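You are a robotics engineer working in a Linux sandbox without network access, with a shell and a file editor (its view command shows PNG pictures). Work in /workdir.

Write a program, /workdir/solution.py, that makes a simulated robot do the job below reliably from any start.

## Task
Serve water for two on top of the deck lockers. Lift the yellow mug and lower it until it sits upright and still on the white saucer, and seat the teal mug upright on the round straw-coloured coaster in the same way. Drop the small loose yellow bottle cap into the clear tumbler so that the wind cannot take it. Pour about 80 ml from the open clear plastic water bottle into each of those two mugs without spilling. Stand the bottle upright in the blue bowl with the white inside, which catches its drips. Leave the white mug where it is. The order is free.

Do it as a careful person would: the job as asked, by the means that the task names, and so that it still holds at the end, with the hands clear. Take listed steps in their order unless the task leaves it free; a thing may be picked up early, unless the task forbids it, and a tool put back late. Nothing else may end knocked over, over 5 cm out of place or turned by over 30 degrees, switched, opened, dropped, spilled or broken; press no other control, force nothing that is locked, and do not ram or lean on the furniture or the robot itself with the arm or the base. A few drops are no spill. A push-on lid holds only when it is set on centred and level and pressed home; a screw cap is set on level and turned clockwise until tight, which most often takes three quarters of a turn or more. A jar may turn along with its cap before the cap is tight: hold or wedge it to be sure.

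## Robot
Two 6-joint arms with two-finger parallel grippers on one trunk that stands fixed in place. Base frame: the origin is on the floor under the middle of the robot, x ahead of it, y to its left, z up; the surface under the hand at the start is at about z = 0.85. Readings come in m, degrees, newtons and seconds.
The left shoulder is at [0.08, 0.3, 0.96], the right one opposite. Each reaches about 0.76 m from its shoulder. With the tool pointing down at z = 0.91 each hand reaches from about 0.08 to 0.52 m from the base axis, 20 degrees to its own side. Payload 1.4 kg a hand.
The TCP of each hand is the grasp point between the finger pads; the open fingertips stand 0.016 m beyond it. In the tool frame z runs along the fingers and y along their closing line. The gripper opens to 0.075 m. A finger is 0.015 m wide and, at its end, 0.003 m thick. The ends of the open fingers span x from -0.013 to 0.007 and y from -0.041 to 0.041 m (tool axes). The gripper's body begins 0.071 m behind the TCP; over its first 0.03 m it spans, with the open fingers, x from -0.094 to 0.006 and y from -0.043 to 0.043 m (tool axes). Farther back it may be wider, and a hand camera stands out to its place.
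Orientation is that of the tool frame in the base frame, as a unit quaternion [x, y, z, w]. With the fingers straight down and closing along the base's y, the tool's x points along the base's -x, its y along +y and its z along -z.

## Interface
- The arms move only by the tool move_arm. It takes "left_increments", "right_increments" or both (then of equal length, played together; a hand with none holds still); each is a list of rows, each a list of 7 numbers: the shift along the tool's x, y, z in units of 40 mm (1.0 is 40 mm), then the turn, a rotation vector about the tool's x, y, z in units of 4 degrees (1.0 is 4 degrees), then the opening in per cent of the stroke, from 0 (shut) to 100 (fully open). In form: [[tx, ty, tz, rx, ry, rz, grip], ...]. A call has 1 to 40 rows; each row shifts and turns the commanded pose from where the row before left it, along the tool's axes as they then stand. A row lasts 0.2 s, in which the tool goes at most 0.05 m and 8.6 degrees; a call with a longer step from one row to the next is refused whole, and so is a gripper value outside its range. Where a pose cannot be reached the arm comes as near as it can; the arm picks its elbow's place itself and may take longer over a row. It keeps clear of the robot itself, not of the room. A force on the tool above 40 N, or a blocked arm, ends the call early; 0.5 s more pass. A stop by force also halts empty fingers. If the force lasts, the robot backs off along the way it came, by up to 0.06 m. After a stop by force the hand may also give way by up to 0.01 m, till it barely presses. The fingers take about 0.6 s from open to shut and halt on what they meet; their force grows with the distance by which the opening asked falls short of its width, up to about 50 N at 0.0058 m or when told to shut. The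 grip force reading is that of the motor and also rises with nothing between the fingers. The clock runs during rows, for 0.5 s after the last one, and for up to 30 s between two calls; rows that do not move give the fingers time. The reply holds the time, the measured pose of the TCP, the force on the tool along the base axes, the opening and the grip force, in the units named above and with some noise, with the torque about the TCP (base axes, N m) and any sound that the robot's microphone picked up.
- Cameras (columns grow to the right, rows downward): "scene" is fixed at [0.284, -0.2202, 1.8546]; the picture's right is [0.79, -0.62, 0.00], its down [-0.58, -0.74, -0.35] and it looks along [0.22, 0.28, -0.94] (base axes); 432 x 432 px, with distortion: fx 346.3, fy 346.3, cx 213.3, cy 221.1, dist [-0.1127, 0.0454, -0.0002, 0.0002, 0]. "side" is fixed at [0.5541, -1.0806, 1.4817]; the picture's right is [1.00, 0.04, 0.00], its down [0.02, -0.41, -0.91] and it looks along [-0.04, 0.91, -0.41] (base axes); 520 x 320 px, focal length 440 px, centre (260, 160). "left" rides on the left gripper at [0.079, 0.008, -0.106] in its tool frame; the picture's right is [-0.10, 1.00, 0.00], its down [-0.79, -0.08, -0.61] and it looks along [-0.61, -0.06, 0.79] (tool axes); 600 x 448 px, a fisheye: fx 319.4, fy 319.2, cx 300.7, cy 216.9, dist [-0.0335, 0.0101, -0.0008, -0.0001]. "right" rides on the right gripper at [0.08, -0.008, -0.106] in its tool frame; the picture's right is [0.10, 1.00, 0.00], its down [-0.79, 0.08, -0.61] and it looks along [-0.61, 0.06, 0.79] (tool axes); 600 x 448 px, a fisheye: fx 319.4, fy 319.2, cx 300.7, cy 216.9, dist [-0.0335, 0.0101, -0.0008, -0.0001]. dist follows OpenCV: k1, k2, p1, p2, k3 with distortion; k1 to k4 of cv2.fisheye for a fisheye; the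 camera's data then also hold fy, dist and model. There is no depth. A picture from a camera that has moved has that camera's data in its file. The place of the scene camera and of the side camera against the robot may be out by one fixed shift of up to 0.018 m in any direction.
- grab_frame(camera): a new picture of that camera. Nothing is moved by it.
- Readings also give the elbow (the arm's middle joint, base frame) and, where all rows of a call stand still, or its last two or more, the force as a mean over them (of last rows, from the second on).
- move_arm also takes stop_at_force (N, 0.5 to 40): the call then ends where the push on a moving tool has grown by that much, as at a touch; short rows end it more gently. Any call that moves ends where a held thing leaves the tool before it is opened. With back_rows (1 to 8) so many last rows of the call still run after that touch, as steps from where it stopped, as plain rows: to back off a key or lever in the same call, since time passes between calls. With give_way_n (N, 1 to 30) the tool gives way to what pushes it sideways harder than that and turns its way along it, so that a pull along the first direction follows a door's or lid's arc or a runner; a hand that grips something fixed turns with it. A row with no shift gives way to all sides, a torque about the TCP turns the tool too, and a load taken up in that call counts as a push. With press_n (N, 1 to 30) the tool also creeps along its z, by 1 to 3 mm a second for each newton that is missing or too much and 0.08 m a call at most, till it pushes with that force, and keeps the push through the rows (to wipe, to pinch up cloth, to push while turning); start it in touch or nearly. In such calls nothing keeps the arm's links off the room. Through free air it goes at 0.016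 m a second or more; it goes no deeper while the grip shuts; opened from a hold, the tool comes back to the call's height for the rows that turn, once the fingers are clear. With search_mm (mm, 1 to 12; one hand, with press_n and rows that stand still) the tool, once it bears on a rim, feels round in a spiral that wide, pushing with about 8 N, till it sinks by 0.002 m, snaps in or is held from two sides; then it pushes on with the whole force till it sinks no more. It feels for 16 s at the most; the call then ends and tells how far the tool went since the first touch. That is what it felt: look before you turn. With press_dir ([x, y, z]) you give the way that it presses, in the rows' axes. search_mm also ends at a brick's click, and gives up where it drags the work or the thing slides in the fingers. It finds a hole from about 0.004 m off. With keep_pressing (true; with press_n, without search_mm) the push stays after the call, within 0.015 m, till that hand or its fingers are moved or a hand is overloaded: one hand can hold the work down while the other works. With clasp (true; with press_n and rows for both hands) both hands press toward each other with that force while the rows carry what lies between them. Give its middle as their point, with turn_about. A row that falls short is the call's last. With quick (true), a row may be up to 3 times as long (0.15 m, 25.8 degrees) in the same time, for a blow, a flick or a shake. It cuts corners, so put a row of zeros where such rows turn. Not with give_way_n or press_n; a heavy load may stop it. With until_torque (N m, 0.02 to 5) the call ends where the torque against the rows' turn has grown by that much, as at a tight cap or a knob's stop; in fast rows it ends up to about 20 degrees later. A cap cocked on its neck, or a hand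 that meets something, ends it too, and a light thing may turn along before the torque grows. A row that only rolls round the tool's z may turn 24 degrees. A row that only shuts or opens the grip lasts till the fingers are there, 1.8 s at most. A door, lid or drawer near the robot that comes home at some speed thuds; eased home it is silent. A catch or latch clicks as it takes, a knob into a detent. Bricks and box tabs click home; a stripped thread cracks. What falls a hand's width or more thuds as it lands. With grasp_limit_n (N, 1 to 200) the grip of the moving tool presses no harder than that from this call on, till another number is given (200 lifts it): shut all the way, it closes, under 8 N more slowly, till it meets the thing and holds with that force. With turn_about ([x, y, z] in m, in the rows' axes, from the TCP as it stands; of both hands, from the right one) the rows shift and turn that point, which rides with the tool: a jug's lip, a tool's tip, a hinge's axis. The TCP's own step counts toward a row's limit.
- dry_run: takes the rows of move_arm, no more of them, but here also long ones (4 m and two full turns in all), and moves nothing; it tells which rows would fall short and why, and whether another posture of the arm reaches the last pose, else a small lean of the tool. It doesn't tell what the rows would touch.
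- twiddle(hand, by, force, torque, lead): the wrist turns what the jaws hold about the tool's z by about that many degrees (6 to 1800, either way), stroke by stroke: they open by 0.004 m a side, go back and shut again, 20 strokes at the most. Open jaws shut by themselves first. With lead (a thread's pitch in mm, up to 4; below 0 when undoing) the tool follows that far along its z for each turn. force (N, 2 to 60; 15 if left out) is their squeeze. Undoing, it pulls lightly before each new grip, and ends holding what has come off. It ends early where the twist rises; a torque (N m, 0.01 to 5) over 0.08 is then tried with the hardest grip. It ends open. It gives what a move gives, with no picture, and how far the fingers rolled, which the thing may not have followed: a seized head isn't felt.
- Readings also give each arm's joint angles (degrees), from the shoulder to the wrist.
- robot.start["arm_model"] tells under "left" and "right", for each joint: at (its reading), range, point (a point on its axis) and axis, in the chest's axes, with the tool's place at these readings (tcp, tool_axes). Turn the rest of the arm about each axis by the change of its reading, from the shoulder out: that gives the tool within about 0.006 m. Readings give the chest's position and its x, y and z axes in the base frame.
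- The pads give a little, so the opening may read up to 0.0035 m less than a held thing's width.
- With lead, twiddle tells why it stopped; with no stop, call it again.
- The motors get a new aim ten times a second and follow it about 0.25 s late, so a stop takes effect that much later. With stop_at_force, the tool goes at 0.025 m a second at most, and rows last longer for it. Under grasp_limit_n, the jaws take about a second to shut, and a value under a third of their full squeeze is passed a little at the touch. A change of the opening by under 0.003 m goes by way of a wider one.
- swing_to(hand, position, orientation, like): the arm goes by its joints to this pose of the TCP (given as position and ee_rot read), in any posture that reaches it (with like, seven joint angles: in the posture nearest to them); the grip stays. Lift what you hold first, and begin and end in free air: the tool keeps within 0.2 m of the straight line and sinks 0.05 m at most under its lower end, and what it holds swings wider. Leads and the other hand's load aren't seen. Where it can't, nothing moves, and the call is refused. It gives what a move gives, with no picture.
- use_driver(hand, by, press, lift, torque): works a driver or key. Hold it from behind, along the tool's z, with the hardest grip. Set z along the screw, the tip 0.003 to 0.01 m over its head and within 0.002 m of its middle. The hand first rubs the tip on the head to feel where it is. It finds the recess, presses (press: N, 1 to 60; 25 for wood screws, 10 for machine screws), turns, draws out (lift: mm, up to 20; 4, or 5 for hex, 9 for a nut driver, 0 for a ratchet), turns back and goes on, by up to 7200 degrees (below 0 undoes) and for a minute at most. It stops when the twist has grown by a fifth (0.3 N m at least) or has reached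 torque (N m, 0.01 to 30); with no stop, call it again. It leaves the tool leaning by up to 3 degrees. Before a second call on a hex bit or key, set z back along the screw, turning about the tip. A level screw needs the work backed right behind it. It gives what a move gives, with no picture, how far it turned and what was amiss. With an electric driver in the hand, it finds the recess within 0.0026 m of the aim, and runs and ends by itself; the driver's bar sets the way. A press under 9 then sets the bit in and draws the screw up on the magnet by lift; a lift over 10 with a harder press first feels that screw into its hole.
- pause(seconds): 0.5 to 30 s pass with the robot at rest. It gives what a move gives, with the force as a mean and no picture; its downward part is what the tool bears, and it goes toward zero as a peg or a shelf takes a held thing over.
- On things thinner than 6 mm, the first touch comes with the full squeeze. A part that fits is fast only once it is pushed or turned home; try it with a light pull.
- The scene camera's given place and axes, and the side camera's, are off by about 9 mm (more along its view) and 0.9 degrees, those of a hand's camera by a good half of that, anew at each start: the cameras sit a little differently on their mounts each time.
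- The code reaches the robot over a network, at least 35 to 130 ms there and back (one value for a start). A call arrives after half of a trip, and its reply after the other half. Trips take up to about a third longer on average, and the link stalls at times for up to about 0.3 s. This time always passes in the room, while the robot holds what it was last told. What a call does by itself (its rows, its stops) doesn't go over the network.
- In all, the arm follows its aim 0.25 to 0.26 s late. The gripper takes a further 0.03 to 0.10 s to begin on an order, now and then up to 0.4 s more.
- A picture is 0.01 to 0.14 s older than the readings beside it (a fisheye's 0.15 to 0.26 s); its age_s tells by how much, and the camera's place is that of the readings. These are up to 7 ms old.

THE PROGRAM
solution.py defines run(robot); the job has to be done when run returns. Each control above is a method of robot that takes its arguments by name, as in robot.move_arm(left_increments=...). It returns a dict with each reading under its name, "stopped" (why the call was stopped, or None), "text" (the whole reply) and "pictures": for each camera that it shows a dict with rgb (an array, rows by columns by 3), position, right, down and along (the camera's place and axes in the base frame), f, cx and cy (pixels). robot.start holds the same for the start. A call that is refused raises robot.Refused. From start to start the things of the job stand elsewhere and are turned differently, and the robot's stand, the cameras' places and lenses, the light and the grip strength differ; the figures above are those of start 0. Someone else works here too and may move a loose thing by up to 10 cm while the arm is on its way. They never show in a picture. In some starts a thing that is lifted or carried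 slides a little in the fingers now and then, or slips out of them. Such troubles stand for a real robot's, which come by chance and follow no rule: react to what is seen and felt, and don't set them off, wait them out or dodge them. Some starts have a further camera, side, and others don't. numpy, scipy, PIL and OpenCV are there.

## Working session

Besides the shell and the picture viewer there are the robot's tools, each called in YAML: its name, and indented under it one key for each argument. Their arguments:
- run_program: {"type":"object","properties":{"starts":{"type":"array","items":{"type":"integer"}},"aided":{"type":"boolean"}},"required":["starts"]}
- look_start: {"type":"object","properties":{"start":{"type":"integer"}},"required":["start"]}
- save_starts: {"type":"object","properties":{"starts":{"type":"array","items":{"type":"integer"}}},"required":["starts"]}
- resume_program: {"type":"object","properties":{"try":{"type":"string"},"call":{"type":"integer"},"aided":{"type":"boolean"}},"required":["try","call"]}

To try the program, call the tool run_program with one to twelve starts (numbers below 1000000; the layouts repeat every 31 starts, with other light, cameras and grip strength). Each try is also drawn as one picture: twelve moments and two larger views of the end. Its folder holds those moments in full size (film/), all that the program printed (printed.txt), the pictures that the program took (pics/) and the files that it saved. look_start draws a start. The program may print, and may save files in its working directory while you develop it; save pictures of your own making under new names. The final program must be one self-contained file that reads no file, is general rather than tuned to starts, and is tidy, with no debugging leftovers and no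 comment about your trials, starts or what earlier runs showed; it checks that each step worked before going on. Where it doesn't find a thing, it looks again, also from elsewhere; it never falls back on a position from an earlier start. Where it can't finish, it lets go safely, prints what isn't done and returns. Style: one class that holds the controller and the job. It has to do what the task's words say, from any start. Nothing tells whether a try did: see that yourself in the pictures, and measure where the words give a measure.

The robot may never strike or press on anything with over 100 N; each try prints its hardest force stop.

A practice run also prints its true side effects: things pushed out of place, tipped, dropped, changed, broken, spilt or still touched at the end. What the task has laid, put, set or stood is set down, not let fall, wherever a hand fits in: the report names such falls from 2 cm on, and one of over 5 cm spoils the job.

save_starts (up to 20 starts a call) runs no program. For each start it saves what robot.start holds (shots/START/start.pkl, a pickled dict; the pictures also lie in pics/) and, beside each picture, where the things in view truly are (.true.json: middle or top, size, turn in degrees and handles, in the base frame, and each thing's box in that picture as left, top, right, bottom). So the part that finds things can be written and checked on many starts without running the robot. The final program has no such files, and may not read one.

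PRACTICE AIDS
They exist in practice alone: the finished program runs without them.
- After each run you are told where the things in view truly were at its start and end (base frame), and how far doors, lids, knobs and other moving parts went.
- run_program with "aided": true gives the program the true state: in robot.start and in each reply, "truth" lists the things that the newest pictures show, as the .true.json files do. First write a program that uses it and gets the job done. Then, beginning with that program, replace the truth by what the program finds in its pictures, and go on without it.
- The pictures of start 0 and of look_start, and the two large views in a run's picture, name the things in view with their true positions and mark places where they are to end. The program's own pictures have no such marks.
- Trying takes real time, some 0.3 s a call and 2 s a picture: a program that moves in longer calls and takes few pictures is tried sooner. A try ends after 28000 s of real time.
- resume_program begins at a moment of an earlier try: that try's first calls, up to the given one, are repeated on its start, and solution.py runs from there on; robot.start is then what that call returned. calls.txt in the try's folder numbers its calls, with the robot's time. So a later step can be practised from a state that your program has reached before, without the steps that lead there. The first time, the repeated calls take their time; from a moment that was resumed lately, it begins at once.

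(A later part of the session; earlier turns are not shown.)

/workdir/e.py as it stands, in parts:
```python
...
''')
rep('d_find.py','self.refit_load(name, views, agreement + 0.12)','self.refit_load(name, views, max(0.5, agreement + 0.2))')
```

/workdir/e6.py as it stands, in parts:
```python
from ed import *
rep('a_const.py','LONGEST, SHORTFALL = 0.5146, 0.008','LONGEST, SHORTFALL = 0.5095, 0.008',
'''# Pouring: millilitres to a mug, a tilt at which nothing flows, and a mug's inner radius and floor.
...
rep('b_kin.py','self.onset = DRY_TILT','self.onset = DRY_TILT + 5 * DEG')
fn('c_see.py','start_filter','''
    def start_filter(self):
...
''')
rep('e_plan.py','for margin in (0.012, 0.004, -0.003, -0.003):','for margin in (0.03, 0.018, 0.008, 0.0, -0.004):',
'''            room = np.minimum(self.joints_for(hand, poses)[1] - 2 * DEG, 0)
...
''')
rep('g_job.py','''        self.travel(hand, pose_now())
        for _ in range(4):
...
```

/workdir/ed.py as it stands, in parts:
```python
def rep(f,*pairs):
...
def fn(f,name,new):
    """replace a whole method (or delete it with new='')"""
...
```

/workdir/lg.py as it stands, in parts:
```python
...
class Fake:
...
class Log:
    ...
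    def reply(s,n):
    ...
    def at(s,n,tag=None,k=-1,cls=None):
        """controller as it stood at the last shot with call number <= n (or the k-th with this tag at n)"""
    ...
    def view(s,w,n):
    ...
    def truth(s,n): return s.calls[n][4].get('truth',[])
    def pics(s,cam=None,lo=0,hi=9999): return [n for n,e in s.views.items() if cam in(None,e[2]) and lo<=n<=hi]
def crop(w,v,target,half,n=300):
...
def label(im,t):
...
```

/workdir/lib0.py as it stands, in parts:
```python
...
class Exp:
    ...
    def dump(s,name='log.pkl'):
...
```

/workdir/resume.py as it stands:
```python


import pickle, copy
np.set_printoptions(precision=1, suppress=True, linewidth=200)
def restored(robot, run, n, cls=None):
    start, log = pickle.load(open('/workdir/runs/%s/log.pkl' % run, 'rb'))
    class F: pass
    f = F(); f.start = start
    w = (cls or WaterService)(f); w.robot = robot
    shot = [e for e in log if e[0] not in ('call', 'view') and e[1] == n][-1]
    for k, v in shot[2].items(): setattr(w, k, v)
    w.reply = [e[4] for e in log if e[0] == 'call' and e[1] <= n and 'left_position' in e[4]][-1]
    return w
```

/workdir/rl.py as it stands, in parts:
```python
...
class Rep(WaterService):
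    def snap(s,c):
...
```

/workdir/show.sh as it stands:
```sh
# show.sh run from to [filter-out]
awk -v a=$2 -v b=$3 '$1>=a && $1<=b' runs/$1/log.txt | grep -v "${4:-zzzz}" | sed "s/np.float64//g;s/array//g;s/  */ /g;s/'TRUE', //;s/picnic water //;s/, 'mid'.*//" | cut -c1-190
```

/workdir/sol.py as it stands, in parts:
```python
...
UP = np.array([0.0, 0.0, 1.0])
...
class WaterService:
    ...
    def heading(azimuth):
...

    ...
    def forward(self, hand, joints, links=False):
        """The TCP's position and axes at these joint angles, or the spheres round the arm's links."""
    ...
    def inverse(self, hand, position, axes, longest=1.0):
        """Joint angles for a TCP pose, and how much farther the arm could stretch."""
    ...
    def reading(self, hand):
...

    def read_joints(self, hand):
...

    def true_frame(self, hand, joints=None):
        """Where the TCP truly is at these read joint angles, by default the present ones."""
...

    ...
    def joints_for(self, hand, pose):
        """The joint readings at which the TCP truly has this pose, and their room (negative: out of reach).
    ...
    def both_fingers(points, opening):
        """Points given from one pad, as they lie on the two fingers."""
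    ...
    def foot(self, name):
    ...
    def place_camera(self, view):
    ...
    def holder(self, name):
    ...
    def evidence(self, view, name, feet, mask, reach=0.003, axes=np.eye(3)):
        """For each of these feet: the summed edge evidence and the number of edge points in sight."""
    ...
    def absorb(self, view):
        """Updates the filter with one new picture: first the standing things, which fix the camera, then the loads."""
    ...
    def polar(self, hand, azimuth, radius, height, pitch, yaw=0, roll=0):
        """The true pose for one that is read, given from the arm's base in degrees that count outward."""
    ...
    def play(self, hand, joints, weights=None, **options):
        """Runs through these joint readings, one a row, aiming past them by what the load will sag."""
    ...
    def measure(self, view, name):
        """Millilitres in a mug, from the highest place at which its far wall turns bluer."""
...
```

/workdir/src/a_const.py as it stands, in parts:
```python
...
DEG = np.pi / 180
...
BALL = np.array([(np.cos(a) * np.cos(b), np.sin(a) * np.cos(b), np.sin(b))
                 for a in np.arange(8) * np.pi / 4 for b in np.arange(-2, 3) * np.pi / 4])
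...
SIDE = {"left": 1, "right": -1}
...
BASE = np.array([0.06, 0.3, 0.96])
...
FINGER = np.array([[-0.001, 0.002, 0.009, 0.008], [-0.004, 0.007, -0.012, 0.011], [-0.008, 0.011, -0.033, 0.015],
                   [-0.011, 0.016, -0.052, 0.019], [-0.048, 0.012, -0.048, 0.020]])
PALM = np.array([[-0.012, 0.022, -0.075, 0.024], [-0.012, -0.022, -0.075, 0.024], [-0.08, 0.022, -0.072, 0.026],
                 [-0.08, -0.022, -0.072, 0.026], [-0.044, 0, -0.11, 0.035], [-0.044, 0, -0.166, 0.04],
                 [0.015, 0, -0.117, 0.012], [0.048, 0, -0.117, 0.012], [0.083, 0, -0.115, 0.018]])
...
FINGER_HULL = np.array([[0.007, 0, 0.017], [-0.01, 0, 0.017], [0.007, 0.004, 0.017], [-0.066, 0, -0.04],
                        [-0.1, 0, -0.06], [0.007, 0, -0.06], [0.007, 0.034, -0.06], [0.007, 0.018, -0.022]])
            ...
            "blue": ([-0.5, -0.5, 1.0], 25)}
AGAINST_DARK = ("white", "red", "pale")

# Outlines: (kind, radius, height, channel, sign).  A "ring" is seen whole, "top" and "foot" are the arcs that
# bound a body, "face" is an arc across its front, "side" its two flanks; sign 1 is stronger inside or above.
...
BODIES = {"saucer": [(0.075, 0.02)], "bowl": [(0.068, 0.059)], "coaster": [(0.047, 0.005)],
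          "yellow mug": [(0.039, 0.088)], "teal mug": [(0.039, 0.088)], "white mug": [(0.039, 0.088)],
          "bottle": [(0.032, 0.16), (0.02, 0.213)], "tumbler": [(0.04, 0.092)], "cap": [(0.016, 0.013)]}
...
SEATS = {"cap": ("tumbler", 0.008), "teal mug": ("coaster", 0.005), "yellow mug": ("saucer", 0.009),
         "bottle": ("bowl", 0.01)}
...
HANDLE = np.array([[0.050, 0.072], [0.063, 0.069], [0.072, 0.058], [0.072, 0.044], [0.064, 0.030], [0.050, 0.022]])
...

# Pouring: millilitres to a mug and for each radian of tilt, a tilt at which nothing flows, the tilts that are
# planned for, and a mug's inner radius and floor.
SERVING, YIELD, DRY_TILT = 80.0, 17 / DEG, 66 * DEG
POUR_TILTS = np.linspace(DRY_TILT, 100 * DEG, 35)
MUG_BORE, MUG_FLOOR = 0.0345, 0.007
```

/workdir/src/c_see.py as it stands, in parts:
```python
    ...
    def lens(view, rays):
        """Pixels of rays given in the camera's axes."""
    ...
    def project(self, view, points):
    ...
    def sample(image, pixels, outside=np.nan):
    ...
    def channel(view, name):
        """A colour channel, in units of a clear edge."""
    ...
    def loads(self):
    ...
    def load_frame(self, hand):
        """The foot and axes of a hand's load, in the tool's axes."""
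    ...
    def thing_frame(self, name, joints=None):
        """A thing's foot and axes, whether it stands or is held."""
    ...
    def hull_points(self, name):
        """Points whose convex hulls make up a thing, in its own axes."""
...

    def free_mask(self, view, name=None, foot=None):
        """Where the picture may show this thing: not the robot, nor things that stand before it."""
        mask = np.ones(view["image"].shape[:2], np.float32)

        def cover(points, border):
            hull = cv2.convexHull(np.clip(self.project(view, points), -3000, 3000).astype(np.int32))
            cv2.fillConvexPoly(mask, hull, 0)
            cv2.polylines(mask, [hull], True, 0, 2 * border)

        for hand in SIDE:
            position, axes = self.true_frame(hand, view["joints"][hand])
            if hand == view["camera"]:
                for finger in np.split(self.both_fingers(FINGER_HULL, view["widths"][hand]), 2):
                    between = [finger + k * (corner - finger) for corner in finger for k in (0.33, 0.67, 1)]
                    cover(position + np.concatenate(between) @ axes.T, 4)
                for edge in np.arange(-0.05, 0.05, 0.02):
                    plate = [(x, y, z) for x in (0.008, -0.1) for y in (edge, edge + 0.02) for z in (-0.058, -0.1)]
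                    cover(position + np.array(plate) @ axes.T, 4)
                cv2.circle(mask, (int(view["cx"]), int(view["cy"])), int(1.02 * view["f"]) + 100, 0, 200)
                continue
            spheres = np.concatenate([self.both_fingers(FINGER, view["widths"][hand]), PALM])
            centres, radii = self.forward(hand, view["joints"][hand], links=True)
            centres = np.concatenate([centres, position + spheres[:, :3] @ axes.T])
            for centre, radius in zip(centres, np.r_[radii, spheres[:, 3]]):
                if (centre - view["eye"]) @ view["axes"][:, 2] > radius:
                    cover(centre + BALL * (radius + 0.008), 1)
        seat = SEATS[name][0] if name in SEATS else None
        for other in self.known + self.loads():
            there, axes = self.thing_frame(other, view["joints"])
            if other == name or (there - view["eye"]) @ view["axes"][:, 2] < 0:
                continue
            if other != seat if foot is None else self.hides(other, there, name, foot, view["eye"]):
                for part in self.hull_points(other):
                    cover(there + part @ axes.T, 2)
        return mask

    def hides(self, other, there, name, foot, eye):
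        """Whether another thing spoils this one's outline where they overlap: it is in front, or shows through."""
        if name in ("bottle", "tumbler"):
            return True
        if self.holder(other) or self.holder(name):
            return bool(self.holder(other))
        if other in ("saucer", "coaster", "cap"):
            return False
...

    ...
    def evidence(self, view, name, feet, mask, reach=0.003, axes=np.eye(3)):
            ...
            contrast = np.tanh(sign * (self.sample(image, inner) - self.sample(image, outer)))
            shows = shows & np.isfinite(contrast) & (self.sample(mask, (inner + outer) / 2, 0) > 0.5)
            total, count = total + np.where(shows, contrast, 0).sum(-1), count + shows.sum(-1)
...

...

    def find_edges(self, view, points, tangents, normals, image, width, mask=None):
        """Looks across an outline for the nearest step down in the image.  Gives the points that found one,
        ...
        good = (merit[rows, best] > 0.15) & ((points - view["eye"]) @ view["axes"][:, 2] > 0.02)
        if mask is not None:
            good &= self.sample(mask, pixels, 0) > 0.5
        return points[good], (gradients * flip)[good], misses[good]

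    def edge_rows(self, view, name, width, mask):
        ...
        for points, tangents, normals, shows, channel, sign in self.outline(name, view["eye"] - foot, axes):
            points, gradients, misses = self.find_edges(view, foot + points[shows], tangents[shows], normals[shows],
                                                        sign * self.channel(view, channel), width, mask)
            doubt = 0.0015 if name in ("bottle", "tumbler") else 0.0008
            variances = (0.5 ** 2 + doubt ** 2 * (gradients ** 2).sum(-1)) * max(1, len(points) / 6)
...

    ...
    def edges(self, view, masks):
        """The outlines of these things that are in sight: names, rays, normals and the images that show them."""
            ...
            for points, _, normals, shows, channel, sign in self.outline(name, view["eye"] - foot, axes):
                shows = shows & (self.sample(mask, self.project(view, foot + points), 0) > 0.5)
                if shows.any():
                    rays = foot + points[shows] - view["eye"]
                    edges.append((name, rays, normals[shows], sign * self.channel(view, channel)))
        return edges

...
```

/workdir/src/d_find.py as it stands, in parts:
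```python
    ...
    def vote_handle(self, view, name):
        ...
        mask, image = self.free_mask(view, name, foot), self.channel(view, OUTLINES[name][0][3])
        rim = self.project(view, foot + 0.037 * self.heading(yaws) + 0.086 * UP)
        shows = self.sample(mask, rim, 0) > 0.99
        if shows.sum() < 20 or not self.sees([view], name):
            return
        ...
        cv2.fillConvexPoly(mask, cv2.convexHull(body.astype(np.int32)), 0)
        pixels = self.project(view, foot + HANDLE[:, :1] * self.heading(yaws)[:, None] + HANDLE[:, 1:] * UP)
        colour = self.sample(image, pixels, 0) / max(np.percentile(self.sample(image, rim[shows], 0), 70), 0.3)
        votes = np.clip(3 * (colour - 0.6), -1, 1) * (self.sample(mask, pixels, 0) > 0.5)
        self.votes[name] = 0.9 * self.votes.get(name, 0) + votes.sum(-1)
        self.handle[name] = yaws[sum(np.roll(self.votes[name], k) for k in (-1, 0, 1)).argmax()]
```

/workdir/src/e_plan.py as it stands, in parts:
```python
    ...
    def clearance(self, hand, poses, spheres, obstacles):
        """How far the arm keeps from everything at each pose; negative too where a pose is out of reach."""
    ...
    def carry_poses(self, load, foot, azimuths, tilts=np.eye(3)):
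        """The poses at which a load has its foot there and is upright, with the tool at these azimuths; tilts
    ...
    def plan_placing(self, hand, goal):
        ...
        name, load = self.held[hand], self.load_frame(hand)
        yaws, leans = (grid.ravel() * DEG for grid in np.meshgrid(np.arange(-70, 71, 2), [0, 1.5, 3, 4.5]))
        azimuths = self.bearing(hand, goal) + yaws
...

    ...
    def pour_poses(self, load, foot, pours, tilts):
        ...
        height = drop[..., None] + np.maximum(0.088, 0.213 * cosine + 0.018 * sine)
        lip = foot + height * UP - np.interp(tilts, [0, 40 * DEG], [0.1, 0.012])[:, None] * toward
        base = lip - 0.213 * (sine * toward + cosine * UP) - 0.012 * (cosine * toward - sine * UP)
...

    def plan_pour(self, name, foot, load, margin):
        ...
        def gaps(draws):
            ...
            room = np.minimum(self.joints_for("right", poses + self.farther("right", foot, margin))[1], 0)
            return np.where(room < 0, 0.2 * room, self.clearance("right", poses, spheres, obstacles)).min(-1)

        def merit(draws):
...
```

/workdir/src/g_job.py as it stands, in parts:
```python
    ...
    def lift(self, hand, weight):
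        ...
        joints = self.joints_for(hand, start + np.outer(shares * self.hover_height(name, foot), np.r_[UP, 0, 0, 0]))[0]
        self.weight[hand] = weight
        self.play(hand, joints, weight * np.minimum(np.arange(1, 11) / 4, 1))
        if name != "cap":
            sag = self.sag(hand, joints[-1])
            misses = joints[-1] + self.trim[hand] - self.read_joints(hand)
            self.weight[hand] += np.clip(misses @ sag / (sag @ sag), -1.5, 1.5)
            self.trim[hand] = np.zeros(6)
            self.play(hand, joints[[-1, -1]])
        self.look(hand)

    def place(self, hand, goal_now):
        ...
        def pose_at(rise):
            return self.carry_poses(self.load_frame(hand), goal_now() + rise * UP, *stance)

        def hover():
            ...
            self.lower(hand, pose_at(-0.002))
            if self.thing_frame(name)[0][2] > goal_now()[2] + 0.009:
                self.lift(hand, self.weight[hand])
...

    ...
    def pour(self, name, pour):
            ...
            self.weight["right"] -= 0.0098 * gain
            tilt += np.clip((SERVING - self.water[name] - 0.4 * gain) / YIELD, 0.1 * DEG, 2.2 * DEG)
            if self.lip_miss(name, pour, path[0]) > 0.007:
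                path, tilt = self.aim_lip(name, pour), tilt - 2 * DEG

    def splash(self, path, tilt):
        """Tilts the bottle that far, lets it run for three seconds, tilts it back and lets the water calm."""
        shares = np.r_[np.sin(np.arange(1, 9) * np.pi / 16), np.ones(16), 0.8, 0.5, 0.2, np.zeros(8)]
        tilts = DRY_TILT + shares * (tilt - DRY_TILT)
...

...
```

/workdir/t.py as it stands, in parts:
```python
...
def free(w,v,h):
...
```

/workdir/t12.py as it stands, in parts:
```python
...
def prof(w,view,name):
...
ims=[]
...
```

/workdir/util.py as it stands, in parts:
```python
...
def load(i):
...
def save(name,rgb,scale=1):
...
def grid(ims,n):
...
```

resume_program:
  try: "011_start12"
  call: 160
  aided: true

```text
start 12: the program crashed; ended at 302 s after 2 calls; force stops 0; side effects: picnic water is still touched; picture: runs/013_start12/film.png
truly, at the start (base frame, m): mug middle [0.499, 0.07, 0.894], turned 0.0 degrees; woven coaster middle [0.679, -0.056, 0.852], turned -25.0 degrees; lid middle [0.47, 0.37, 0.856], turned 0.0 degrees; deck tumbler middle [0.471, 0.284, 0.896], turned 130.0 degrees; mug middle [0.629, 0.406, 0.894], turned 161.0 degrees; saucer middle [0.767, 0.18, 0.86], turned -88.0 degrees; picnic water bottle middle [0.46, -0.046, 0.956], turned -9.0 degrees; bowl middle [0.543, -0.236, 0.879], turned -65.0 degrees; mug middle [0.739, -0.32, 0.894], turned 0.0 degrees; deck cloth middle [0.631, -0.571, 0.853]; towel locker door middle [0.419, 0.305, 0.47], turned to 0.0 degrees (shut 0.0, open 95.0); game locker door middle [0.419, -0.145, 0.47], turned to 0.0 degrees (shut 0.0, open 95.0)
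truly, at the end (base frame, m): mug middle [0.696, -0.059, 0.899], turned -5.0 degrees; woven coaster middle [0.679, -0.057, 0.852], turned -24.0 degrees; lid middle [0.472, 0.283, 0.868], turned 56.0 degrees; deck tumbler middle [0.471, 0.284, 0.896], turned 130.0 degrees; mug middle [0.534, 0.058, 0.894], turned 112.0 degrees; saucer middle [0.767, 0.18, 0.86], turned -88.0 degrees; picnic water bottle middle [0.725, -0.261, 1.103], turned -40.0 degrees; bowl middle [0.543, -0.236, 0.879], turned -65.0 degrees; mug middle [0.739, -0.32, 0.894], turned 0.0 degrees; deck cloth middle [0.631, -0.571, 0.853]
truly, parts that move: towel locker door turns from 0 (shut) to 95 (open) degrees: 0 at the start, 0 to 0 on the way, 0 at the end; game locker door turns from 0 (shut) to 95 (open) degrees: 0 at the start, 0 to 0 on the way, 0 at the end
Traceback (most recent call last):
  File "solution.py", line 1630, in run
    home(); hist = [lag()]; z = 1.1
    ~~~~^^
  File "solution.py", line 1628, in home
    def home(): w.trim[h] = np.zeros(6); w.sweep(h, w.polar(h, -3, r, 1.16, 10)); w.play(h, [J(1.13), J(1.1), J(1.1)])
                                         ~~~~~~~^^^^^^^^^^^^^^^^^^^^^^^^^^^^^^^^
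  File "solution.py", line 1174, in sweep
    self.play(hand, start + np.r_[steps, 1][:, None] * (goal - start))
    ~~~~~~~~~^^^^^^^^^^^^^^^^^^^^^^^^^^^^^^^^^^^^^^^^^^^^^^^^^^^^^^^^^
  File "solution.py", line 1117, in play
    raise RuntimeError(f"the {hand} arm stopped: {reason}")
RuntimeError: the right arm stopped: stopped in row 9 (right hand): the arm was blocked; the commanded pose is now the measured one
```

```bash
cd /workdir && cat > x2.py <<'E'
def run(robot):
    w = restored(robot, '011_start12', 160); h = 'right'
    def lag():
        p, A = w.command[h]; q, B = w.reading(h)
        return '%.0f/%.1f/%s' % (np.linalg.norm(p - q) * 1000, np.degrees(Rotation.from_matrix(A.T @ B).magnitude()), ','.join('%.1f' % x for x in np.degrees(w.read_joints(h) - w.inverse(h, p, A)[0])[1:4]))
    def go(js):
        try: w.play(h, js); return lag()
        except RuntimeError as e: return 'STOP%s/%d' % (str(e)[37:40], len(js))
    for r in (.69, .62, .52):
        J = lambda z, az=0, roll=0: w.joints_for(h, w.polar(h, az - 8, r, z, 10, 0, roll))[0]
        def home():
            w.trim[h] = np.zeros(6); go(np.linspace(w.wanted[h], J(1.1), 12)); return go([J(1.08), J(1.06), J(1.06)])
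        for step, rows in ((.0005, 4), (.003, 2), (.006, 2), (.012, 1), (.002, 20)):
            hist = [home()]; z = 1.06
            while z < 1.1 and 'STOP' not in hist[-1]:
                hist.append(go([J(z + step * (k + 1)) for k in range(rows)])); z += step * rows
            print(r, step, rows, hist[0], '..', *hist[-2:])
        home()
        print(r, 'up', go([J(1.08), J(1.1)]), 'still', go([J(1.1)] * 10), 'roll', go([J(1.1, 0, k * .1) for k in range(10)]),
              'side', go([J(1.1, k * .03, .9) for k in range(10)]), 'down', go([J(1.1 - k * .0003, .27, .9) for k in range(10)]))
E
cat sol.py resume.py x2.py > solution.py
```

```text
(no output)
```

resume_program:
  try: "011_start12"
  call: 160
  aided: true

```text
start 12: the program ran to its end; ended at 532 s after 139 calls; force stops 0; side effects: picnic water is still touched; picture: runs/014_start12/film.png
truly, at the start (base frame, m): mug middle [0.499, 0.07, 0.894], turned 0.0 degrees; woven coaster middle [0.679, -0.056, 0.852], turned -25.0 degrees; lid middle [0.47, 0.37, 0.856], turned 0.0 degrees; deck tumbler middle [0.471, 0.284, 0.896], turned 130.0 degrees; mug middle [0.629, 0.406, 0.894], turned 161.0 degrees; saucer middle [0.767, 0.18, 0.86], turned -88.0 degrees; picnic water bottle middle [0.46, -0.046, 0.956], turned -9.0 degrees; bowl middle [0.543, -0.236, 0.879], turned -65.0 degrees; mug middle [0.739, -0.32, 0.894], turned 0.0 degrees; deck cloth middle [0.631, -0.571, 0.853]; towel locker door middle [0.419, 0.305, 0.47], turned to 0.0 degrees (shut 0.0, open 95.0); game locker door middle [0.419, -0.145, 0.47], turned to 0.0 degrees (shut 0.0, open 95.0)
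truly, at the end (base frame, m): mug middle [0.696, -0.059, 0.899], turned -5.0 degrees; woven coaster middle [0.679, -0.057, 0.852], turned -24.0 degrees; lid middle [0.472, 0.283, 0.868], turned 56.0 degrees; deck tumbler middle [0.471, 0.284, 0.896], turned 130.0 degrees; mug middle [0.534, 0.058, 0.894], turned 112.0 degrees; saucer middle [0.767, 0.18, 0.86], turned -88.0 degrees; picnic water bottle middle [0.583, -0.229, 1.097], turned -36.0 degrees; bowl middle [0.543, -0.236, 0.879], turned -65.0 degrees; mug middle [0.739, -0.32, 0.894], turned 0.0 degrees; deck cloth middle [0.631, -0.571, 0.853]
truly, parts that move: towel locker door turns from 0 (shut) to 95 (open) degrees: 0 at the start, 0 to 0 on the way, 0 at the end; game locker door turns from 0 (shut) to 95 (open) degrees: 0 at the start, 0 to 0 on the way, 0 at the end
0.69 0.0005 4 STOP 3 /3 .. STOP 3 /3
0.69 0.003 2 73/10.5/3.2,1.4,6.0 .. 56/8.5/1.4,2.5,4.6 49/7.8/1.3,1.8,4.7
0.69 0.006 2 69/10.1/3.3,0.7,6.1 .. 56/8.3/1.7,2.1,4.5 59/8.8/1.7,2.3,4.8
0.69 0.012 1 75/10.8/3.4,1.2,6.3 .. 75/10.8/3.4,1.2,6.3 STOP 1 /1
0.69 0.002 20 76/10.8/3.3,1.6,5.9 .. 76/10.8/3.3,1.6,5.9 55/8.4/1.2,2.7,4.5
0.69 up 50/7.4/1.1,2.6,3.7 still 50/7.4/1.0,2.7,3.7 roll 51/8.0/1.0,2.6,4.4 side 51/8.3/1.4,1.6,5.3 down 58/9.0/1.7,1.8,5.5
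0.62 0.0005 4 53/8.9/1.7,1.2,6.1 .. 56/8.8/2.5,0.9,5.3 58/8.8/2.6,1.3,5.0
0.62 0.003 2 43/7.9/1.7,-0.2,6.4 .. 56/8.6/2.6,0.8,5.2 57/8.7/2.6,1.0,5.1
0.62 0.006 2 47/8.4/1.7,0.4,6.2 .. 58/8.7/2.6,1.3,4.8 59/9.0/2.6,1.1,5.2
0.62 0.012 1 42/8.1/1.8,-0.6,6.8 .. 57/8.6/2.7,1.0,4.9 56/8.6/2.7,0.7,5.3
0.62 0.002 20 43/8.2/1.7,-0.4,6.9 .. 43/8.2/1.7,-0.4,6.9 56/8.8/2.7,0.6,5.5
0.62 up 55/8.7/2.7,0.6,5.4 still 55/8.6/2.6,0.6,5.4 roll 55/8.6/2.6,0.7,5.3 side 55/8.6/2.6,0.8,5.2 down 54/8.7/2.6,0.4,5.7
0.52 0.0005 4 39/7.4/1.8,0.0,5.6 .. 57/9.0/3.3,1.1,4.6 57/8.9/3.3,1.1,4.4
0.52 0.003 2 38/7.4/1.5,0.1,5.8 .. 57/8.9/3.4,1.0,4.5 57/8.9/3.5,0.9,4.4
0.52 0.006 2 38/7.5/2.0,-0.6,6.0 .. 57/9.0/3.6,0.6,4.7 56/8.9/3.5,0.7,4.7
0.52 0.012 1 38/7.5/1.9,-0.5,6.1 .. 58/9.0/3.4,1.1,4.5 57/8.8/3.5,0.9,4.4
0.52 0.002 20 40/7.7/2.4,-0.6,6.0 .. 40/7.7/2.4,-0.6,6.0 58/9.0/3.6,1.0,4.4
0.52 up 57/9.3/3.5,0.7,5.2 still 57/9.2/3.5,0.7,5.1 roll 56/9.3/3.4,0.5,5.4 side 55/9.2/3.4,0.3,5.5 down 52/9.1/3.3,-0.3,6.1
```

```bash
cd /workdir && cat > t14.py <<'E'
from lg import *
import sys
exec(open('t12.py').read().split('ims=[]')[0])
L=Log(sys.argv[1]);name=sys.argv[2]+' mug';ims=[]
ns=[e[1] for e in L.shots if e[0]=='measure'][int(sys.argv[3]):int(sys.argv[4])]
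for n in ns:
    w=L.at(n,'measure');m=max(L.pics('left',n-3,n));v=L.view(w,m)
    h,s,c=prof(w,v,name)
    print(n,w.foot(name)*1000,'%.1f'%w.measure(v,name),[(float(round(h[k]*1000,1)),round(float(s[k]),2)) for k in range(1,len(s)-1) if s[k]>.025 and s[k]==s[max(0,k-6):k+7].max()],[(t['centre'],t['tilt']) for t in L.truth(m) if 'bottle' in t['name']])
    ims.append(label(crop(w,v,w.foot(name)+.075*UP,.075,280),n))
save('a.png',grid(ims,4))
E
python t14.py 011_start12 yellow 8 16
```

```text
232 [540.   38.7 850. ] 0.0 [(8.5, 0.04)] [([0.58, -0.066, 0.942], 66)]
234 [540.2  38.7 850. ] 36.0 [(16.5, 0.12)] [([0.581, -0.065, 0.946], 66)]
236 [540.2  38.7 850. ] 74.5 [(27.0, 0.13)] [([0.581, -0.067, 0.944], 66)]
238 [540.3  38.7 850. ] 67.4 [(25.0, 0.12)] [([0.582, -0.068, 0.943], 64)]
240 [540.3  38.7 850. ] 67.4 [(24.5, 0.12)] [([0.581, -0.068, 0.942], 65)]
242 [540.4  38.7 850. ] 67.4 [(24.5, 0.12)] [([0.583, -0.067, 0.944], 65)]
244 [540.4  38.6 850. ] 70.3 [(25.5, 0.12)] [([0.581, -0.068, 0.941], 64)]
246 [540.4  38.6 850. ] 76.5 [(27.5, 0.12)] [([0.581, -0.066, 0.942], 64)]
```

View /workdir/v/a.png

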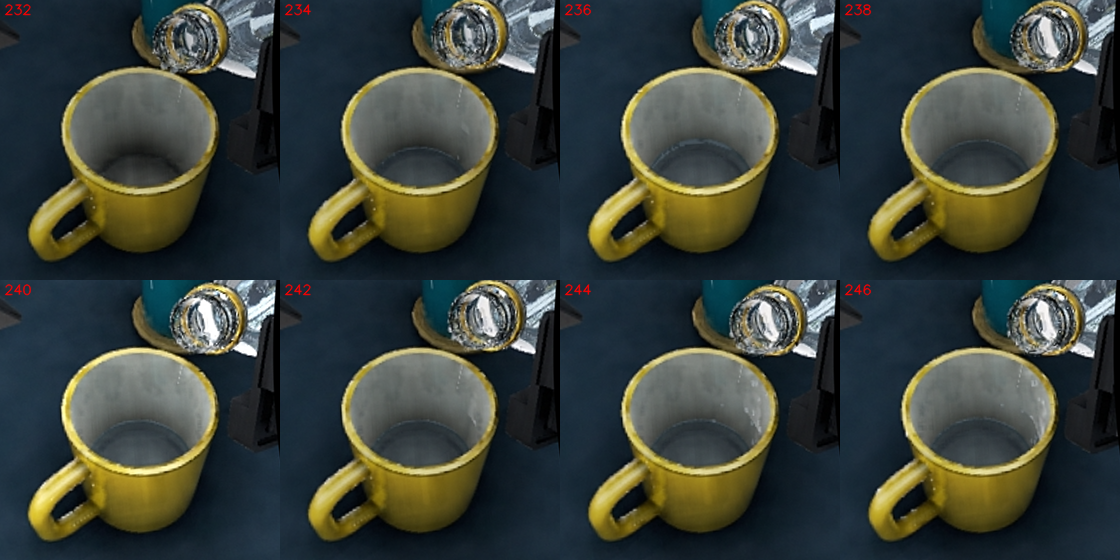

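```bash
cd /workdir && awk '$2>655' runs/011_start1/log.txt | sed "s/np.float64//g;s/array//g;s/  */ /g;s/'TRUE', //;s/picnic water //;s/, 'mid'.*//" | grep -v "plan_placing\|look scene\|look side" | cut -c1-170 | head -52
```

```text
282 660.5 look right tea26 coa70 yel71
282 660.5 travel right [546.6 -9.6 965.8 53.9 17. 0. ]
283 665.2 settle right [ 0.3 -2.3 0. ] -> [ 0.3 -2.3 0. ] 0 trim [0. 0. 0. 0. 0. 0.]
284 665.2 look right tea60 coa46 yel66
285 667.5 settle right [ 1.1 -1.7 1.5] -> [ 1.1 -1.7 1.5] 0 trim [0. 0. 0. 0. 0. 0.]
287 670.1 settle right [ 3.2 -0.8 8.3] -> [ 0.6 -0.5 0.7] 1 trim [ 0.2 0.4 0.6 -0.3 0.1 -0.4]
288 670.1 look right tea54 coa72 yel63
292 675.6 settle right [ 0.7 -0. 3.6] -> [0.9 1. 3.1] 3 trim [ 0.2 1.1 0.5 0.9 0.2 -0.6]
292 675.6 grip right 0.0 7
293 677.8 -> width 0.0117 56.7 err [-0.4 3. 4. ] None
293 677.8 lift right 3.2723759381688735
296 681.4 look right coa71 yel74 tea50
296 681.4 load teal mug foot [518.2 8.6 1.9] tilt [-2.7 -2.8] inhand [85. 31.3 30.3] [-52.8 1.6 -22.2] W 1.8 w 7.7 ('mug', [0.521, -0.006, 0.896], 'tilt', 4, [0.848, 0.94
296 681.4 place right .
296 681.4 -> [([15.1, 3. ]), (0.014228201910853385)]
296 681.4 -> [([15.1, 3. ]), (0.014228201910853385)]
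296 681.4 travel left [ 676.1 43.5 1081.3 -41. 19.8 -119.1]
297 688.4 -> [([15.1, 3. ]), (0.014228201910853385)]
297 688.4 travel right [ 748.5 -123.4 971.2 15.1 19.8 1.8]
301 694.1 locate bowl True [ 486.8 -292. 849.9] [ 547.1 -355.4 850. ]
301 694.1 look right yel54 tea65
301 694.1 load teal mug foot [ 691.7 -156.8 60.3] tilt [-1.3 -2. ] inhand [82.2 32.5 32.9] [-52.1 0.8 -23.8] W 1.8 w 7.5 ('mug', [0.687, -0.173, 0.954], 'tilt', 1, [0.909
301 694.1 -> [([17.1, 4.5]), (0.015408239766955375)]
301 694.1 travel right [ 746.9 -123.7 970. 17.1 20.1 0.9]
304 702.3 settle right [ -4.5 -3. -17.7] -> [ 1. -0.5 -7.6] 2 trim [ 0.2 -1.2 0.8 -2.4 -0.1 0.7]
308 702.3 locate bowl True [ 547.3 -355.4 850. ] [ 483.6 -296.4 850. ]
308 702.3 refit_load teal mug . 0.7574197272459666
308 702.3 look right tea40
308 702.3 look left sau93 yel92 tea62
308 702.3 load teal mug foot [729.7 -96.8 18.4] tilt [-3. -0.3] inhand [81.5 32.3 33. ] [-51.7 1.2 -24.6] W 2.9 w 7.4 ('mug', [0.719, -0.108, 0.914], 'tilt', 4, [0.866, 0
308 702.3 -> [([13.1, 4.5]), (0.01379401560127735)]
312 711.6 settle right [ 1.2 0.5 -4.9] -> [ 0. 0.4 -4.5] 3 trim [ 0.3 -1.2 0.6 -1.3 -0.6 0.4]
312 711.6 settle right [ 0. 0.4 -4.5] -> [ 0. 0.4 -4.5] 0 trim [ 0.3 -1.2 0.6 -1.3 -0.6 0.4]
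316 711.6 refit_load teal mug . 0.7788477460543315
316 711.6 look right tea44
316 711.6 look left sau93 coa74 yel87 tea58
316 711.6 load teal mug foot [735.9 -90.4 28.3] tilt [-5.2 -1.2] inhand [80.9 32.2 33.3] [-51.4 1.4 -25.2] W 3.3 w 7.4 ('mug', [0.723, -0.103, 0.922], 'tilt', 5, [0.872, 
316 711.6 -> [([7.1, 4.5]), (0.012910563006997108)]
317 718.0 settle right [ 1.7 -0.3 1.1] -> [ 1.7 -0.3 1.1] 0 trim [ 0.3 -1.2 0.6 -1.3 -0.6 0.4]
317 718.0 settle right [ 1.7 -0.3 1.1] -> [ 1.7 -0.3 1.1] 0 trim [ 0.3 -1.2 0.6 -1.3 -0.6 0.4]
320 718.0 look right tea51
320 718.0 look left sau93 coa73 yel85 tea54
320 718.0 load teal mug foot [737.1 -93.2 30.7] tilt [-4.9 -0.7] inhand [81.1 32.2 33.4] [-51.4 1.4 -25.3] W 3.3 w 7.4 ('mug', [0.722, -0.104, 0.925], 'tilt', 5, [0.875, 
320 718.0 -> [([5.1, 4.5]), (-0.005001322161115265)]
320 718.0 !! RuntimeError('there is no way to set the teal mug down there')
320 718.0 !! RuntimeError('there is no way to set the teal mug down there')
320 718.0 recover
320 718.0 travel left [ 236.7 541.2 1096.8 54.5 60.6 -2. ]
321 726.0 survey
323 726.0 travel left [ 356.6 245. 1117.9 -9.8 66.4 -1.5]
328 731.0 refit_load teal mug . 0.7493011845124735
328 731.0 look left bow82 sau94 whi45 tum96 yel82 tea18
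```

```bash
cd /workdir && cat > e7.py <<'E'
from ed import *
fn('c_see.py','free_mask','''
    def free_mask(self, view, name=None, foot=None):
        """For each pixel, how deep the view of this thing is free; BEHIND marks other things in its background."""
        mask = np.full(view["image"].shape[:2], 2 * BEHIND, np.float32)
        covers, eye, ahead = [], view["eye"], view["axes"][:, 2]
        for hand in SIDE:
            position, axes = self.true_frame(hand, view["joints"][hand])
            if hand == view["camera"]:
                for finger in np.split(self.both_fingers(FINGER_HULL, view["widths"][hand]), 2):
                    between = [finger + k * (corner - finger) for corner in finger for k in (0.33, 0.67, 1)]
                    covers.append((0, position + np.concatenate(between) @ axes.T, 4))
                for edge in np.arange(-0.05, 0.05, 0.02):
                    plate = [(x, y, z) for x in (0.008, -0.1) for y in (edge, edge + 0.02) for z in (-0.058, -0.1)]
                    covers.append((0, position + np.array(plate) @ axes.T, 4))
                continue
            spheres = np.concatenate([self.both_fingers(FINGER, view["widths"][hand]), PALM])
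            centres, radii = self.forward(hand, view["joints"][hand], links=True)
            centres = np.concatenate([centres, position + spheres[:, :3] @ axes.T])
            for centre, radius in zip(centres, np.r_[radii, spheres[:, 3]]):
                if (centre - eye) @ ahead > radius:
                    covers.append((np.linalg.norm(centre - eye) - radius, centre + BALL * (radius + 0.008), 1))
        seat = SEATS[name][0] if name in SEATS else None
        for other in self.known + self.loads():
            there, axes = self.thing_frame(other, view["joints"])
            if other != name and (there - eye) @ ahead > 0:
                hides = other != seat if foot is None else self.hides(other, there, name, foot, eye)
                covers += [(0 if hides else BEHIND, there + part @ axes.T, 2) for part in self.hull_points(other)]
        for depth, points, border in sorted(covers, key=lambda cover: -cover[0]):
            hull = cv2.convexHull(np.clip(self.project(view, points), -3000, 3000).astype(np.int32))
            cv2.fillConvexPoly(mask, hull, depth)
            cv2.polylines(mask, [hull], True, depth, 2 * border)
        if view["camera"] in SIDE:
            cv2.circle(mask, (int(view["cx"]), int(view["cy"])), int(1.02 * view["f"]) + 100, 0, 200)
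        return mask

    def in_sight(self, view, mask, rays, channel=None):
        """Which points, given from the camera, the mask leaves free.  Clear plastic needs a free background too."""
        depth = 1.5 * BEHIND if channel == "pale" else np.linalg.norm(rays, axis=-1)
        return self.sample(mask, self.lens(view, np.float32(rays @ view["axes"])), 0) > depth
''')
rep('c_see.py','''        """Whether another thing spoils this one's outline where they overlap: it is in front, or shows through."""
        if name in ("bottle", "tumbler"):
            return True
''','''        """Whether another thing is in front of this one where they overlap."""
''',
'''(self.sample(mask, (inner + outer) / 2, 0) > 0.5)''','self.in_sight(view, mask, points, channel)',
'image, width, mask=None):','image, width):',
'''        if mask is not None:
            good &= self.sample(mask, pixels, 0) > 0.5
''','',
'''            points, gradients, misses = self.find_edges(view, foot + points[shows], tangents[shows], normals[shows],
                                                        sign * self.channel(view, channel), width, mask)
''','''            shows = shows & self.in_sight(view, mask, foot + points - view["eye"], channel)
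            points, gradients, misses = self.find_edges(view, foot + points[shows], tangents[shows], normals[shows],
                                                        sign * self.channel(view, channel), width)
''',
'''                shows = shows & (self.sample(mask, self.project(view, foot + points), 0) > 0.5)
                if shows.any():
                    rays = foot + points[shows] - view["eye"]
                    edges.append((name, rays, normals[shows], sign * self.channel(view, channel)))
''','''                rays = foot + points - view["eye"]
                shows = shows & self.in_sight(view, mask, rays, channel)
                if shows.any():
                    edges.append((name, rays[shows], normals[shows], sign * self.channel(view, channel)))
''')
rep('a_const.py','''AGAINST_DARK = ("white", "red", "pale")
''','''AGAINST_DARK = ("white", "red", "pale")
BEHIND = 2.2
''','''# Pouring: millilitres to a mug and for each radian of tilt, a tilt at which nothing flows, the tilts that are
# planned for, and a mug's inner radius and floor.
SERVING, YIELD, DRY_TILT = 80.0, 17 / DEG, 66 * DEG
''','''# Pouring: millilitres to a mug and to a splash for each radian more, a tilt at which nothing flows, the tilts that
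# are planned for, how far out the soft arm can hold the full bottle, and a mug's inner radius and floor.
SERVING, YIELD, DRY_TILT = 80.0, 12.5 / DEG, 66 * DEG
''','MUG_BORE, MUG_FLOOR = 0.0345, 0.007','BOTTLE_REACH, MUG_BORE, MUG_FLOOR = 0.665, 0.0345, 0.007')
rep('d_find.py','''        rim = self.project(view, foot + 0.037 * self.heading(yaws) + 0.086 * UP)
        shows = self.sample(mask, rim, 0) > 0.99
''','''        rim = foot + 0.037 * self.heading(yaws) + 0.086 * UP
        shows = self.in_sight(view, mask, rim - view["eye"])
''','''        pixels = self.project(view, foot + HANDLE[:, :1] * self.heading(yaws)[:, None] + HANDLE[:, 1:] * UP)
        colour = self.sample(image, pixels, 0) / max(np.percentile(self.sample(image, rim[shows], 0), 70), 0.3)
        votes = np.clip(3 * (colour - 0.6), -1, 1) * (self.sample(mask, pixels, 0) > 0.5)
''','''        points = foot + HANDLE[:, :1] * self.heading(yaws)[:, None] + HANDLE[:, 1:] * UP
        colour, own = (self.sample(image, self.project(view, part), 0) for part in (points, rim[shows]))
        votes = np.clip(3 * (colour / max(np.percentile(own, 70), 0.3) - 0.6), -1, 1)
        votes *= self.in_sight(view, mask, points - view["eye"])
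''')
rep('e_plan.py','''            return np.where(room < 0, 0.2 * room, self.clearance("right", poses, spheres, obstacles)).min(-1)
''','''            room += np.minimum(BOTTLE_REACH - np.linalg.norm(poses[..., :2] - BASE[:2] * [1, -1], axis=-1), 0)
            return np.where(room < 0, 0.2 * room, self.clearance("right", poses, spheres, obstacles)).min(-1)
''','[0.1, 0.012])','[0.1, 0.007])','[0, 1.5, 3, 4.5]','np.arange(0, 9.1, 1.5)')
rep('g_job.py','''            tilt += np.clip((SERVING - self.water[name] - 0.4 * gain) / YIELD, 0.1 * DEG, 2.2 * DEG)
''','''            tilt += np.clip((SERVING - self.water[name] - 0.5 * gain) / YIELD, -1.5 * DEG, 2.2 * DEG)
''','0.8, 0.5, 0.2, np.zeros(8)]','0.8, 0.5, 0.2, np.zeros(22)]',
'''        self.weight[hand] = weight
        self.play(hand, joints, weight * np.minimum(np.arange(1, 11) / 4, 1))
''','''        self.weight[hand], self.trim[hand] = weight, np.zeros(6)
        self.play(hand, joints, weight * np.minimum(np.arange(1, 11) / 4, 1))
''','''            misses = joints[-1] + self.trim[hand] - self.read_joints(hand)
            self.weight[hand] += np.clip(misses @ sag / (sag @ sag), -1.5, 1.5)
            self.trim[hand] = np.zeros(6)
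''','''            self.weight[hand] += np.clip((joints[-1] - self.read_joints(hand)) @ sag / (sag @ sag), -0.7, 1.5)
''',
'''            return self.carry_poses(self.load_frame(hand), goal_now() + rise * UP, *stance)
''','''            return self.carry_poses(self.load_frame(hand), goal_now() + (rise + edge_drop()) * UP, *stance)

        def edge_drop():
            return BODIES[name][0][0] * np.hypot(*stance[1][:2, 2])
''','> goal_now()[2] + 0.009:','> goal_now()[2] + edge_drop() + 0.009:')
E
python e7.py && python mk.py && cat rl.py; grep -n "free_mask\|mask" off.py | head -5
```

```text
"""replay every look of a run from its logged prior state with the present code; print those that differ/doubt"""
from lg import *
import time
class Rep(WaterService):
    def snap(s,c):
        k=[n for n in s.todo if s.L.views[n][2]==c]
        if not k: raise KeyError(c)
        s.todo.remove(k[0]); return s.L.view(s,k[0])
def line(w,V): return ' | '.join(v['camera'][:2]+' '+' '.join('%s%d'%(n[:3],100*a) for n in w.known+w.loads() if (a:=w.agreement([v],n)) is not None) for v in V)
def replay(run,lo=0,hi=9999,show=False):
    L=Log(run); S=L.shots; bad=tot=0
    for i,e in enumerate(S):
        if e[0]!='before' or not lo<=e[1]<=hi: continue
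        a=next((x for x in S[i+1:] if x[0]=='after'),None)
        if a is None: break
        ns=L.pics(None,e[1]+1,a[1])
        w=Rep(Fake(L.start)); w.L=L; w.todo=list(ns)
        for f,v in copy.deepcopy(e[2]).items(): setattr(w,f,v)
        w.reply=L.reply(e[1]); V=[w.snap(L.views[n][2]) for n in ns]
        for v in V: w.absorb(v)
        for v in V: w.place_camera(v)
        d=[n for n in w.known+w.loads() if w.doubted(V,n) and not(n=='cap' and w.holder(n))]; tot+=1; bad+=bool(d)
        if d or show: print(run,ns,d,line(w,V)[:230],flush=True)
    print(run,bad,'of',tot)
if __name__=='__main__':
    replay(sys.argv[1],*map(int,sys.argv[2:]))
33:def draw(w,v,scale=1,mask=True):
35:    if mask:
36:        k=w.known;w.known=[];h=w.held;w.held={'left':None,'right':None};m=w.free_mask(v);w.known=k;w.held=h;im[m<.5]=im[m<.5]*.7+[60,0,60]
39:        f,A=w.thing_frame(n,v['joints']);m=w.free_mask(v,n,f)
```

```bash
cd /workdir && cat > ag.py <<'E'
"""agreement statistics: true belief against displaced belief"""
from rl import *
rows=[]
for run in sys.argv[2:]:
    L=Log(run);S=L.shots;g=np.random.default_rng(0)
    for i,e in enumerate(S):
        if e[0]!='before' or (run=='011_start1' and e[1]>189): continue
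        a=next((x for x in S[i+1:] if x[0]=='after'),None)
        if a is None: break
        ns=L.pics(None,e[1]+1,a[1])
        w=Rep(Fake(L.start)); w.L=L; w.todo=list(ns)
        for f,v in copy.deepcopy(e[2]).items(): setattr(w,f,v)
        w.reply=L.reply(e[1]); V=[w.snap(L.views[n][2]) for n in ns]
        for v in V: w.absorb(v)
        for n,v in zip(ns,V):
            w.place_camera(v)
            for name in w.known+w.loads():
                f,A=w.thing_frame(name,v['joints']);m=w.free_mask(v,name,f)
                t,c=w.evidence(v,name,f,m,.003,A)
                if c<1: continue
                h=w.holder(name)
                d=-.01*UP if h else g.uniform(.03,.1)*w.heading(np.array(g.uniform(0,6.3)))
                t0,c0=w.evidence(v,name,f+d,m,.003,A)
                r=v['eye']-f
                rows.append((run,n,v['camera'],name,'own' if h==v['camera'] else 'held' if h else 'stand',t/c,c,t0/max(c0,1),c0,np.linalg.norm(r),np.degrees(np.arcsin((r[2]-BODIES[name][0][1])/np.linalg.norm(r-BODIES[name][0][1]*UP)))))
pickle.dump(rows,open(sys.argv[1],'wb'))
E
export OMP_NUM_THREADS=1; (python ag.py ag0.pkl 011_start0 011_start24 & python ag.py ag1.pkl 011_start1 011_start12; wait) 2>&1 | tail; cat > ag2.py <<'E'
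import pickle,numpy as np,collections,glob
R=sum((pickle.load(open(f,'rb')) for f in glob.glob('ag?.pkl')),[])
G=collections.defaultdict(list)
for r in R:
    if r[6]>=12: G[r[3],r[4],'hand' if r[2] in('left','right') else r[2]].append(r)
for k in sorted(G):
    a=np.array([r[5] for r in G[k]]);b=np.array([r[7] for r in G[k] if r[8]>=12] or [0])
    print('%-10s %-5s %-5s n%3d'%(*k,len(a)),(np.percentile(a,[0,3,10,50])*100).astype(int),'null',(np.percentile(b,[50,90,100])*100).astype(int))
E
python ag2.py
```

```text
bottle     held  hand  n 70 [-23  43  55  69] null [ 1 14 33]
bottle     held  scene n 25 [ 6 19 32 55] null [49 63 70]
bottle     held  side  n 12 [34 37 43 59] null [34 56 71]
bottle     own   hand  n 51 [-7 15 30 48] null [ 3 25 32]
bottle     stand hand  n 60 [-44  -8  22  51] null [-2  8 77]
bottle     stand scene n 73 [10 14 34 53] null [-2  5 20]
bottle     stand side  n 26 [ 5  7 11 60] null [ 0  6 17]
bowl       stand hand  n 63 [-11  18  29  91] null [-1 11 28]
bowl       stand scene n 88 [88 89 89 92] null [ 2 10 22]
bowl       stand side  n 36 [79 80 82 90] null [ 1 13 35]
cap        own   hand  n 12 [50 59 79 91] null [25 37 38]
cap        stand hand  n 24 [55 68 77 96] null [-2  1 11]
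cap        stand scene n  5 [88 89 91 98] null [-9 -2  0]
coaster    stand hand  n120 [23 48 56 81] null [ 0 12 28]
coaster    stand scene n 71 [69 75 76 83] null [ 2 13 23]
coaster    stand side  n 31 [56 58 59 83] null [ 0  8 23]
saucer     stand hand  n 92 [66 77 88 97] null [ 0 12 26]
saucer     stand scene n 93 [94 97 98 99] null [ 3 11 18]
saucer     stand side  n 37 [97 99 99 99] null [ 2  7 17]
teal mug   held  hand  n  3 [88 88 88 89] null [30 32 33]
teal mug   held  scene n  4 [23 26 34 59] null [55 75 82]
teal mug   held  side  n  2 [67 67 67 69] null [39 41 42]
teal mug   own   hand  n 13 [74 74 75 81] null [46 56 56]
teal mug   stand hand  n186 [-8 20 39 69] null [ 0 13 79]
teal mug   stand scene n 86 [39 42 46 55] null [ 0  7 17]
teal mug   stand side  n 36 [42 43 51 58] null [-1  2 10]
tumbler    stand hand  n 54 [52 56 66 89] null [ 1 15 28]
tumbler    stand scene n 84 [98 98 99 99] null [-2 21 31]
tumbler    stand side  n 36 [45 49 53 94] null [-2 24 41]
white mug  stand hand  n 52 [-1 29 57 69] null [ 0 12 23]
white mug  stand scene n101 [76 84 87 97] null [-2 18 49]
white mug  stand side  n 27 [46 48 49 81] null [ 4 13 24]
yellow mug held  hand  n  6 [82 82 84 87] null [36 39 39]
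yellow mug held  scene n 20 [26 29 35 67] null [66 88 93]
yellow mug held  side  n  8 [61 62 64 75] null [47 76 85]
yellow mug own   hand  n 30 [55 55 59 87] null [36 63 71]
yellow mug stand hand  n198 [38 52 61 83] null [ 1 16 59]
yellow mug stand scene n 76 [32 52 57 62] null [ 0  4 12]
yellow mug stand side  n 29 [52 53 59 73] null [ 1  8 15]
```

```bash
cd /workdir && python - <<'E'
import pickle,glob,numpy as np
R=sum((pickle.load(open(f,'rb')) for f in glob.glob('ag?.pkl')),[])
B=sorted([r for r in R if r[6]>=12 and r[5]<.35],key=lambda r:(r[3],r[4],r[2],r[0],r[1]))
last=None
for r in B:
    k=(r[3],r[4],r[2])
    if k!=last: print('\n',k,end=': ');last=k
    print('%s/%d a%d c%d d%.0f e%.0f;'%(r[0][9:],r[1],r[5]*100,r[6],r[9]*100,r[10]),end=' ')
E
```

```text
 ('bottle', 'held', 'left'): 1/189 a-23 c38 d44 e31; 24/226 a-21 c39 d47 e32; 
 ('bottle', 'held', 'scene'): 0/210 a24 c32 d106 e65; 12/219 a32 c40 d140 e80; 12/262 a32 c23 d144 e74; 24/215 a6 c20 d73 e35; 
 ('bottle', 'held', 'side'): 24/227 a34 c46 d110 e43; 
 ('bottle', 'own', 'right'): 0/201 a13 c16 d12 e-48; 1/113 a28 c18 d12 e-47; 1/117 a32 c17 d12 e-48; 1/152 a33 c19 d12 e-47; 12/253 a18 c31 d13 e-41; 12/261 a19 c27 d14 e-39; 24/180 a30 c20 d11 e-48; 24/218 a31 c21 d12 e-47; 24/224 a-7 c22 d12 e-46; 
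 ('bottle', 'stand', 'left'): 0/222 a28 c21 d45 e-5; 0/240 a16 c12 d46 e-5; 12/277 a-44 c29 d36 e-9; 12/293 a28 c61 d33 e-18; 24/235 a-15 c62 d47 e34; 24/248 a33 c67 d44 e6; 24/251 a31 c63 d36 e-2; 24/256 a16 c61 d35 e-5; 24/263 a23 c61 d35 e-6; 
 ('bottle', 'stand', 'right'): 0/124 a29 c58 d19 e-34; 1/100 a15 c53 d19 e-34; 12/46 a31 c67 d24 e-4; 12/141 a-6 c59 d19 e-35; 24/233 a23 c47 d18 e-35; 
 ('bottle', 'stand', 'scene'): 0/223 a34 c61 d107 e65; 0/227 a34 c61 d107 e65; 12/92 a34 c88 d143 e83; 12/97 a34 c88 d143 e83; 12/118 a34 c88 d143 e83; 12/273 a17 c61 d145 e74; 12/278 a10 c61 d145 e74; 12/294 a13 c61 d145 e74; 12/331 a13 c61 d145 e74; 
 ('bottle', 'stand', 'side'): 12/279 a33 c61 d85 e50; 12/295 a34 c61 d85 e50; 12/332 a33 c61 d85 e50; 24/107 a24 c27 d105 e49; 24/236 a5 c63 d111 e43; 24/258 a8 c63 d111 e43; 24/265 a11 c63 d111 e43; 24/278 a11 c63 d111 e43; 24/290 a12 c63 d111 e43; 
 ('bowl', 'stand', 'left'): 12/32 a19 c21 d69 e11; 12/120 a11 c23 d41 e11; 12/133 a24 c23 d41 e12; 12/277 a-11 c22 d36 e10; 24/263 a27 c28 d35 e13; 24/267 a28 c19 d43 e14; 
 ('bowl', 'stand', 'right'): 0/63 a32 c16 d25 e14; 12/261 a25 c27 d14 e8; 
 ('coaster', 'stand', 'right'): 12/63 a23 c12 d19 e25; 
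 ('teal mug', 'held', 'scene'): 12/64 a23 c18 d141 e80; 
 ('teal mug', 'stand', 'left'): 0/104 a2 c18 d31 e14; 0/226 a25 c21 d29 e7; 0/240 a-8 c32 d30 e7; 1/64 a31 c19 d13 e8; 1/91 a17 c18 d13 e12; 12/117 a17 c18 d35 e6; 12/277 a20 c22 d31 e4; 24/105 a16 c26 d30 e15; 
 ('teal mug', 'stand', 'right'): 1/113 a34 c46 d27 e-7; 12/49 a22 c32 d17 e4; 12/91 a32 c38 d18 e6; 24/55 a33 c61 d16 e9; 24/144 a22 c19 d24 e7; 24/152 a20 c17 d24 e6; 
 ('white mug', 'stand', 'left'): 1/61 a-1 c15 d62 e4; 12/117 a3 c17 d59 e4; 
 ('yellow mug', 'held', 'scene'): 1/65 a26 c26 d99 e82; 1/72 a30 c26 d99 e82; 
 ('yellow mug', 'stand', 'scene'): 1/92 a32 c30 d102 e82; 
```

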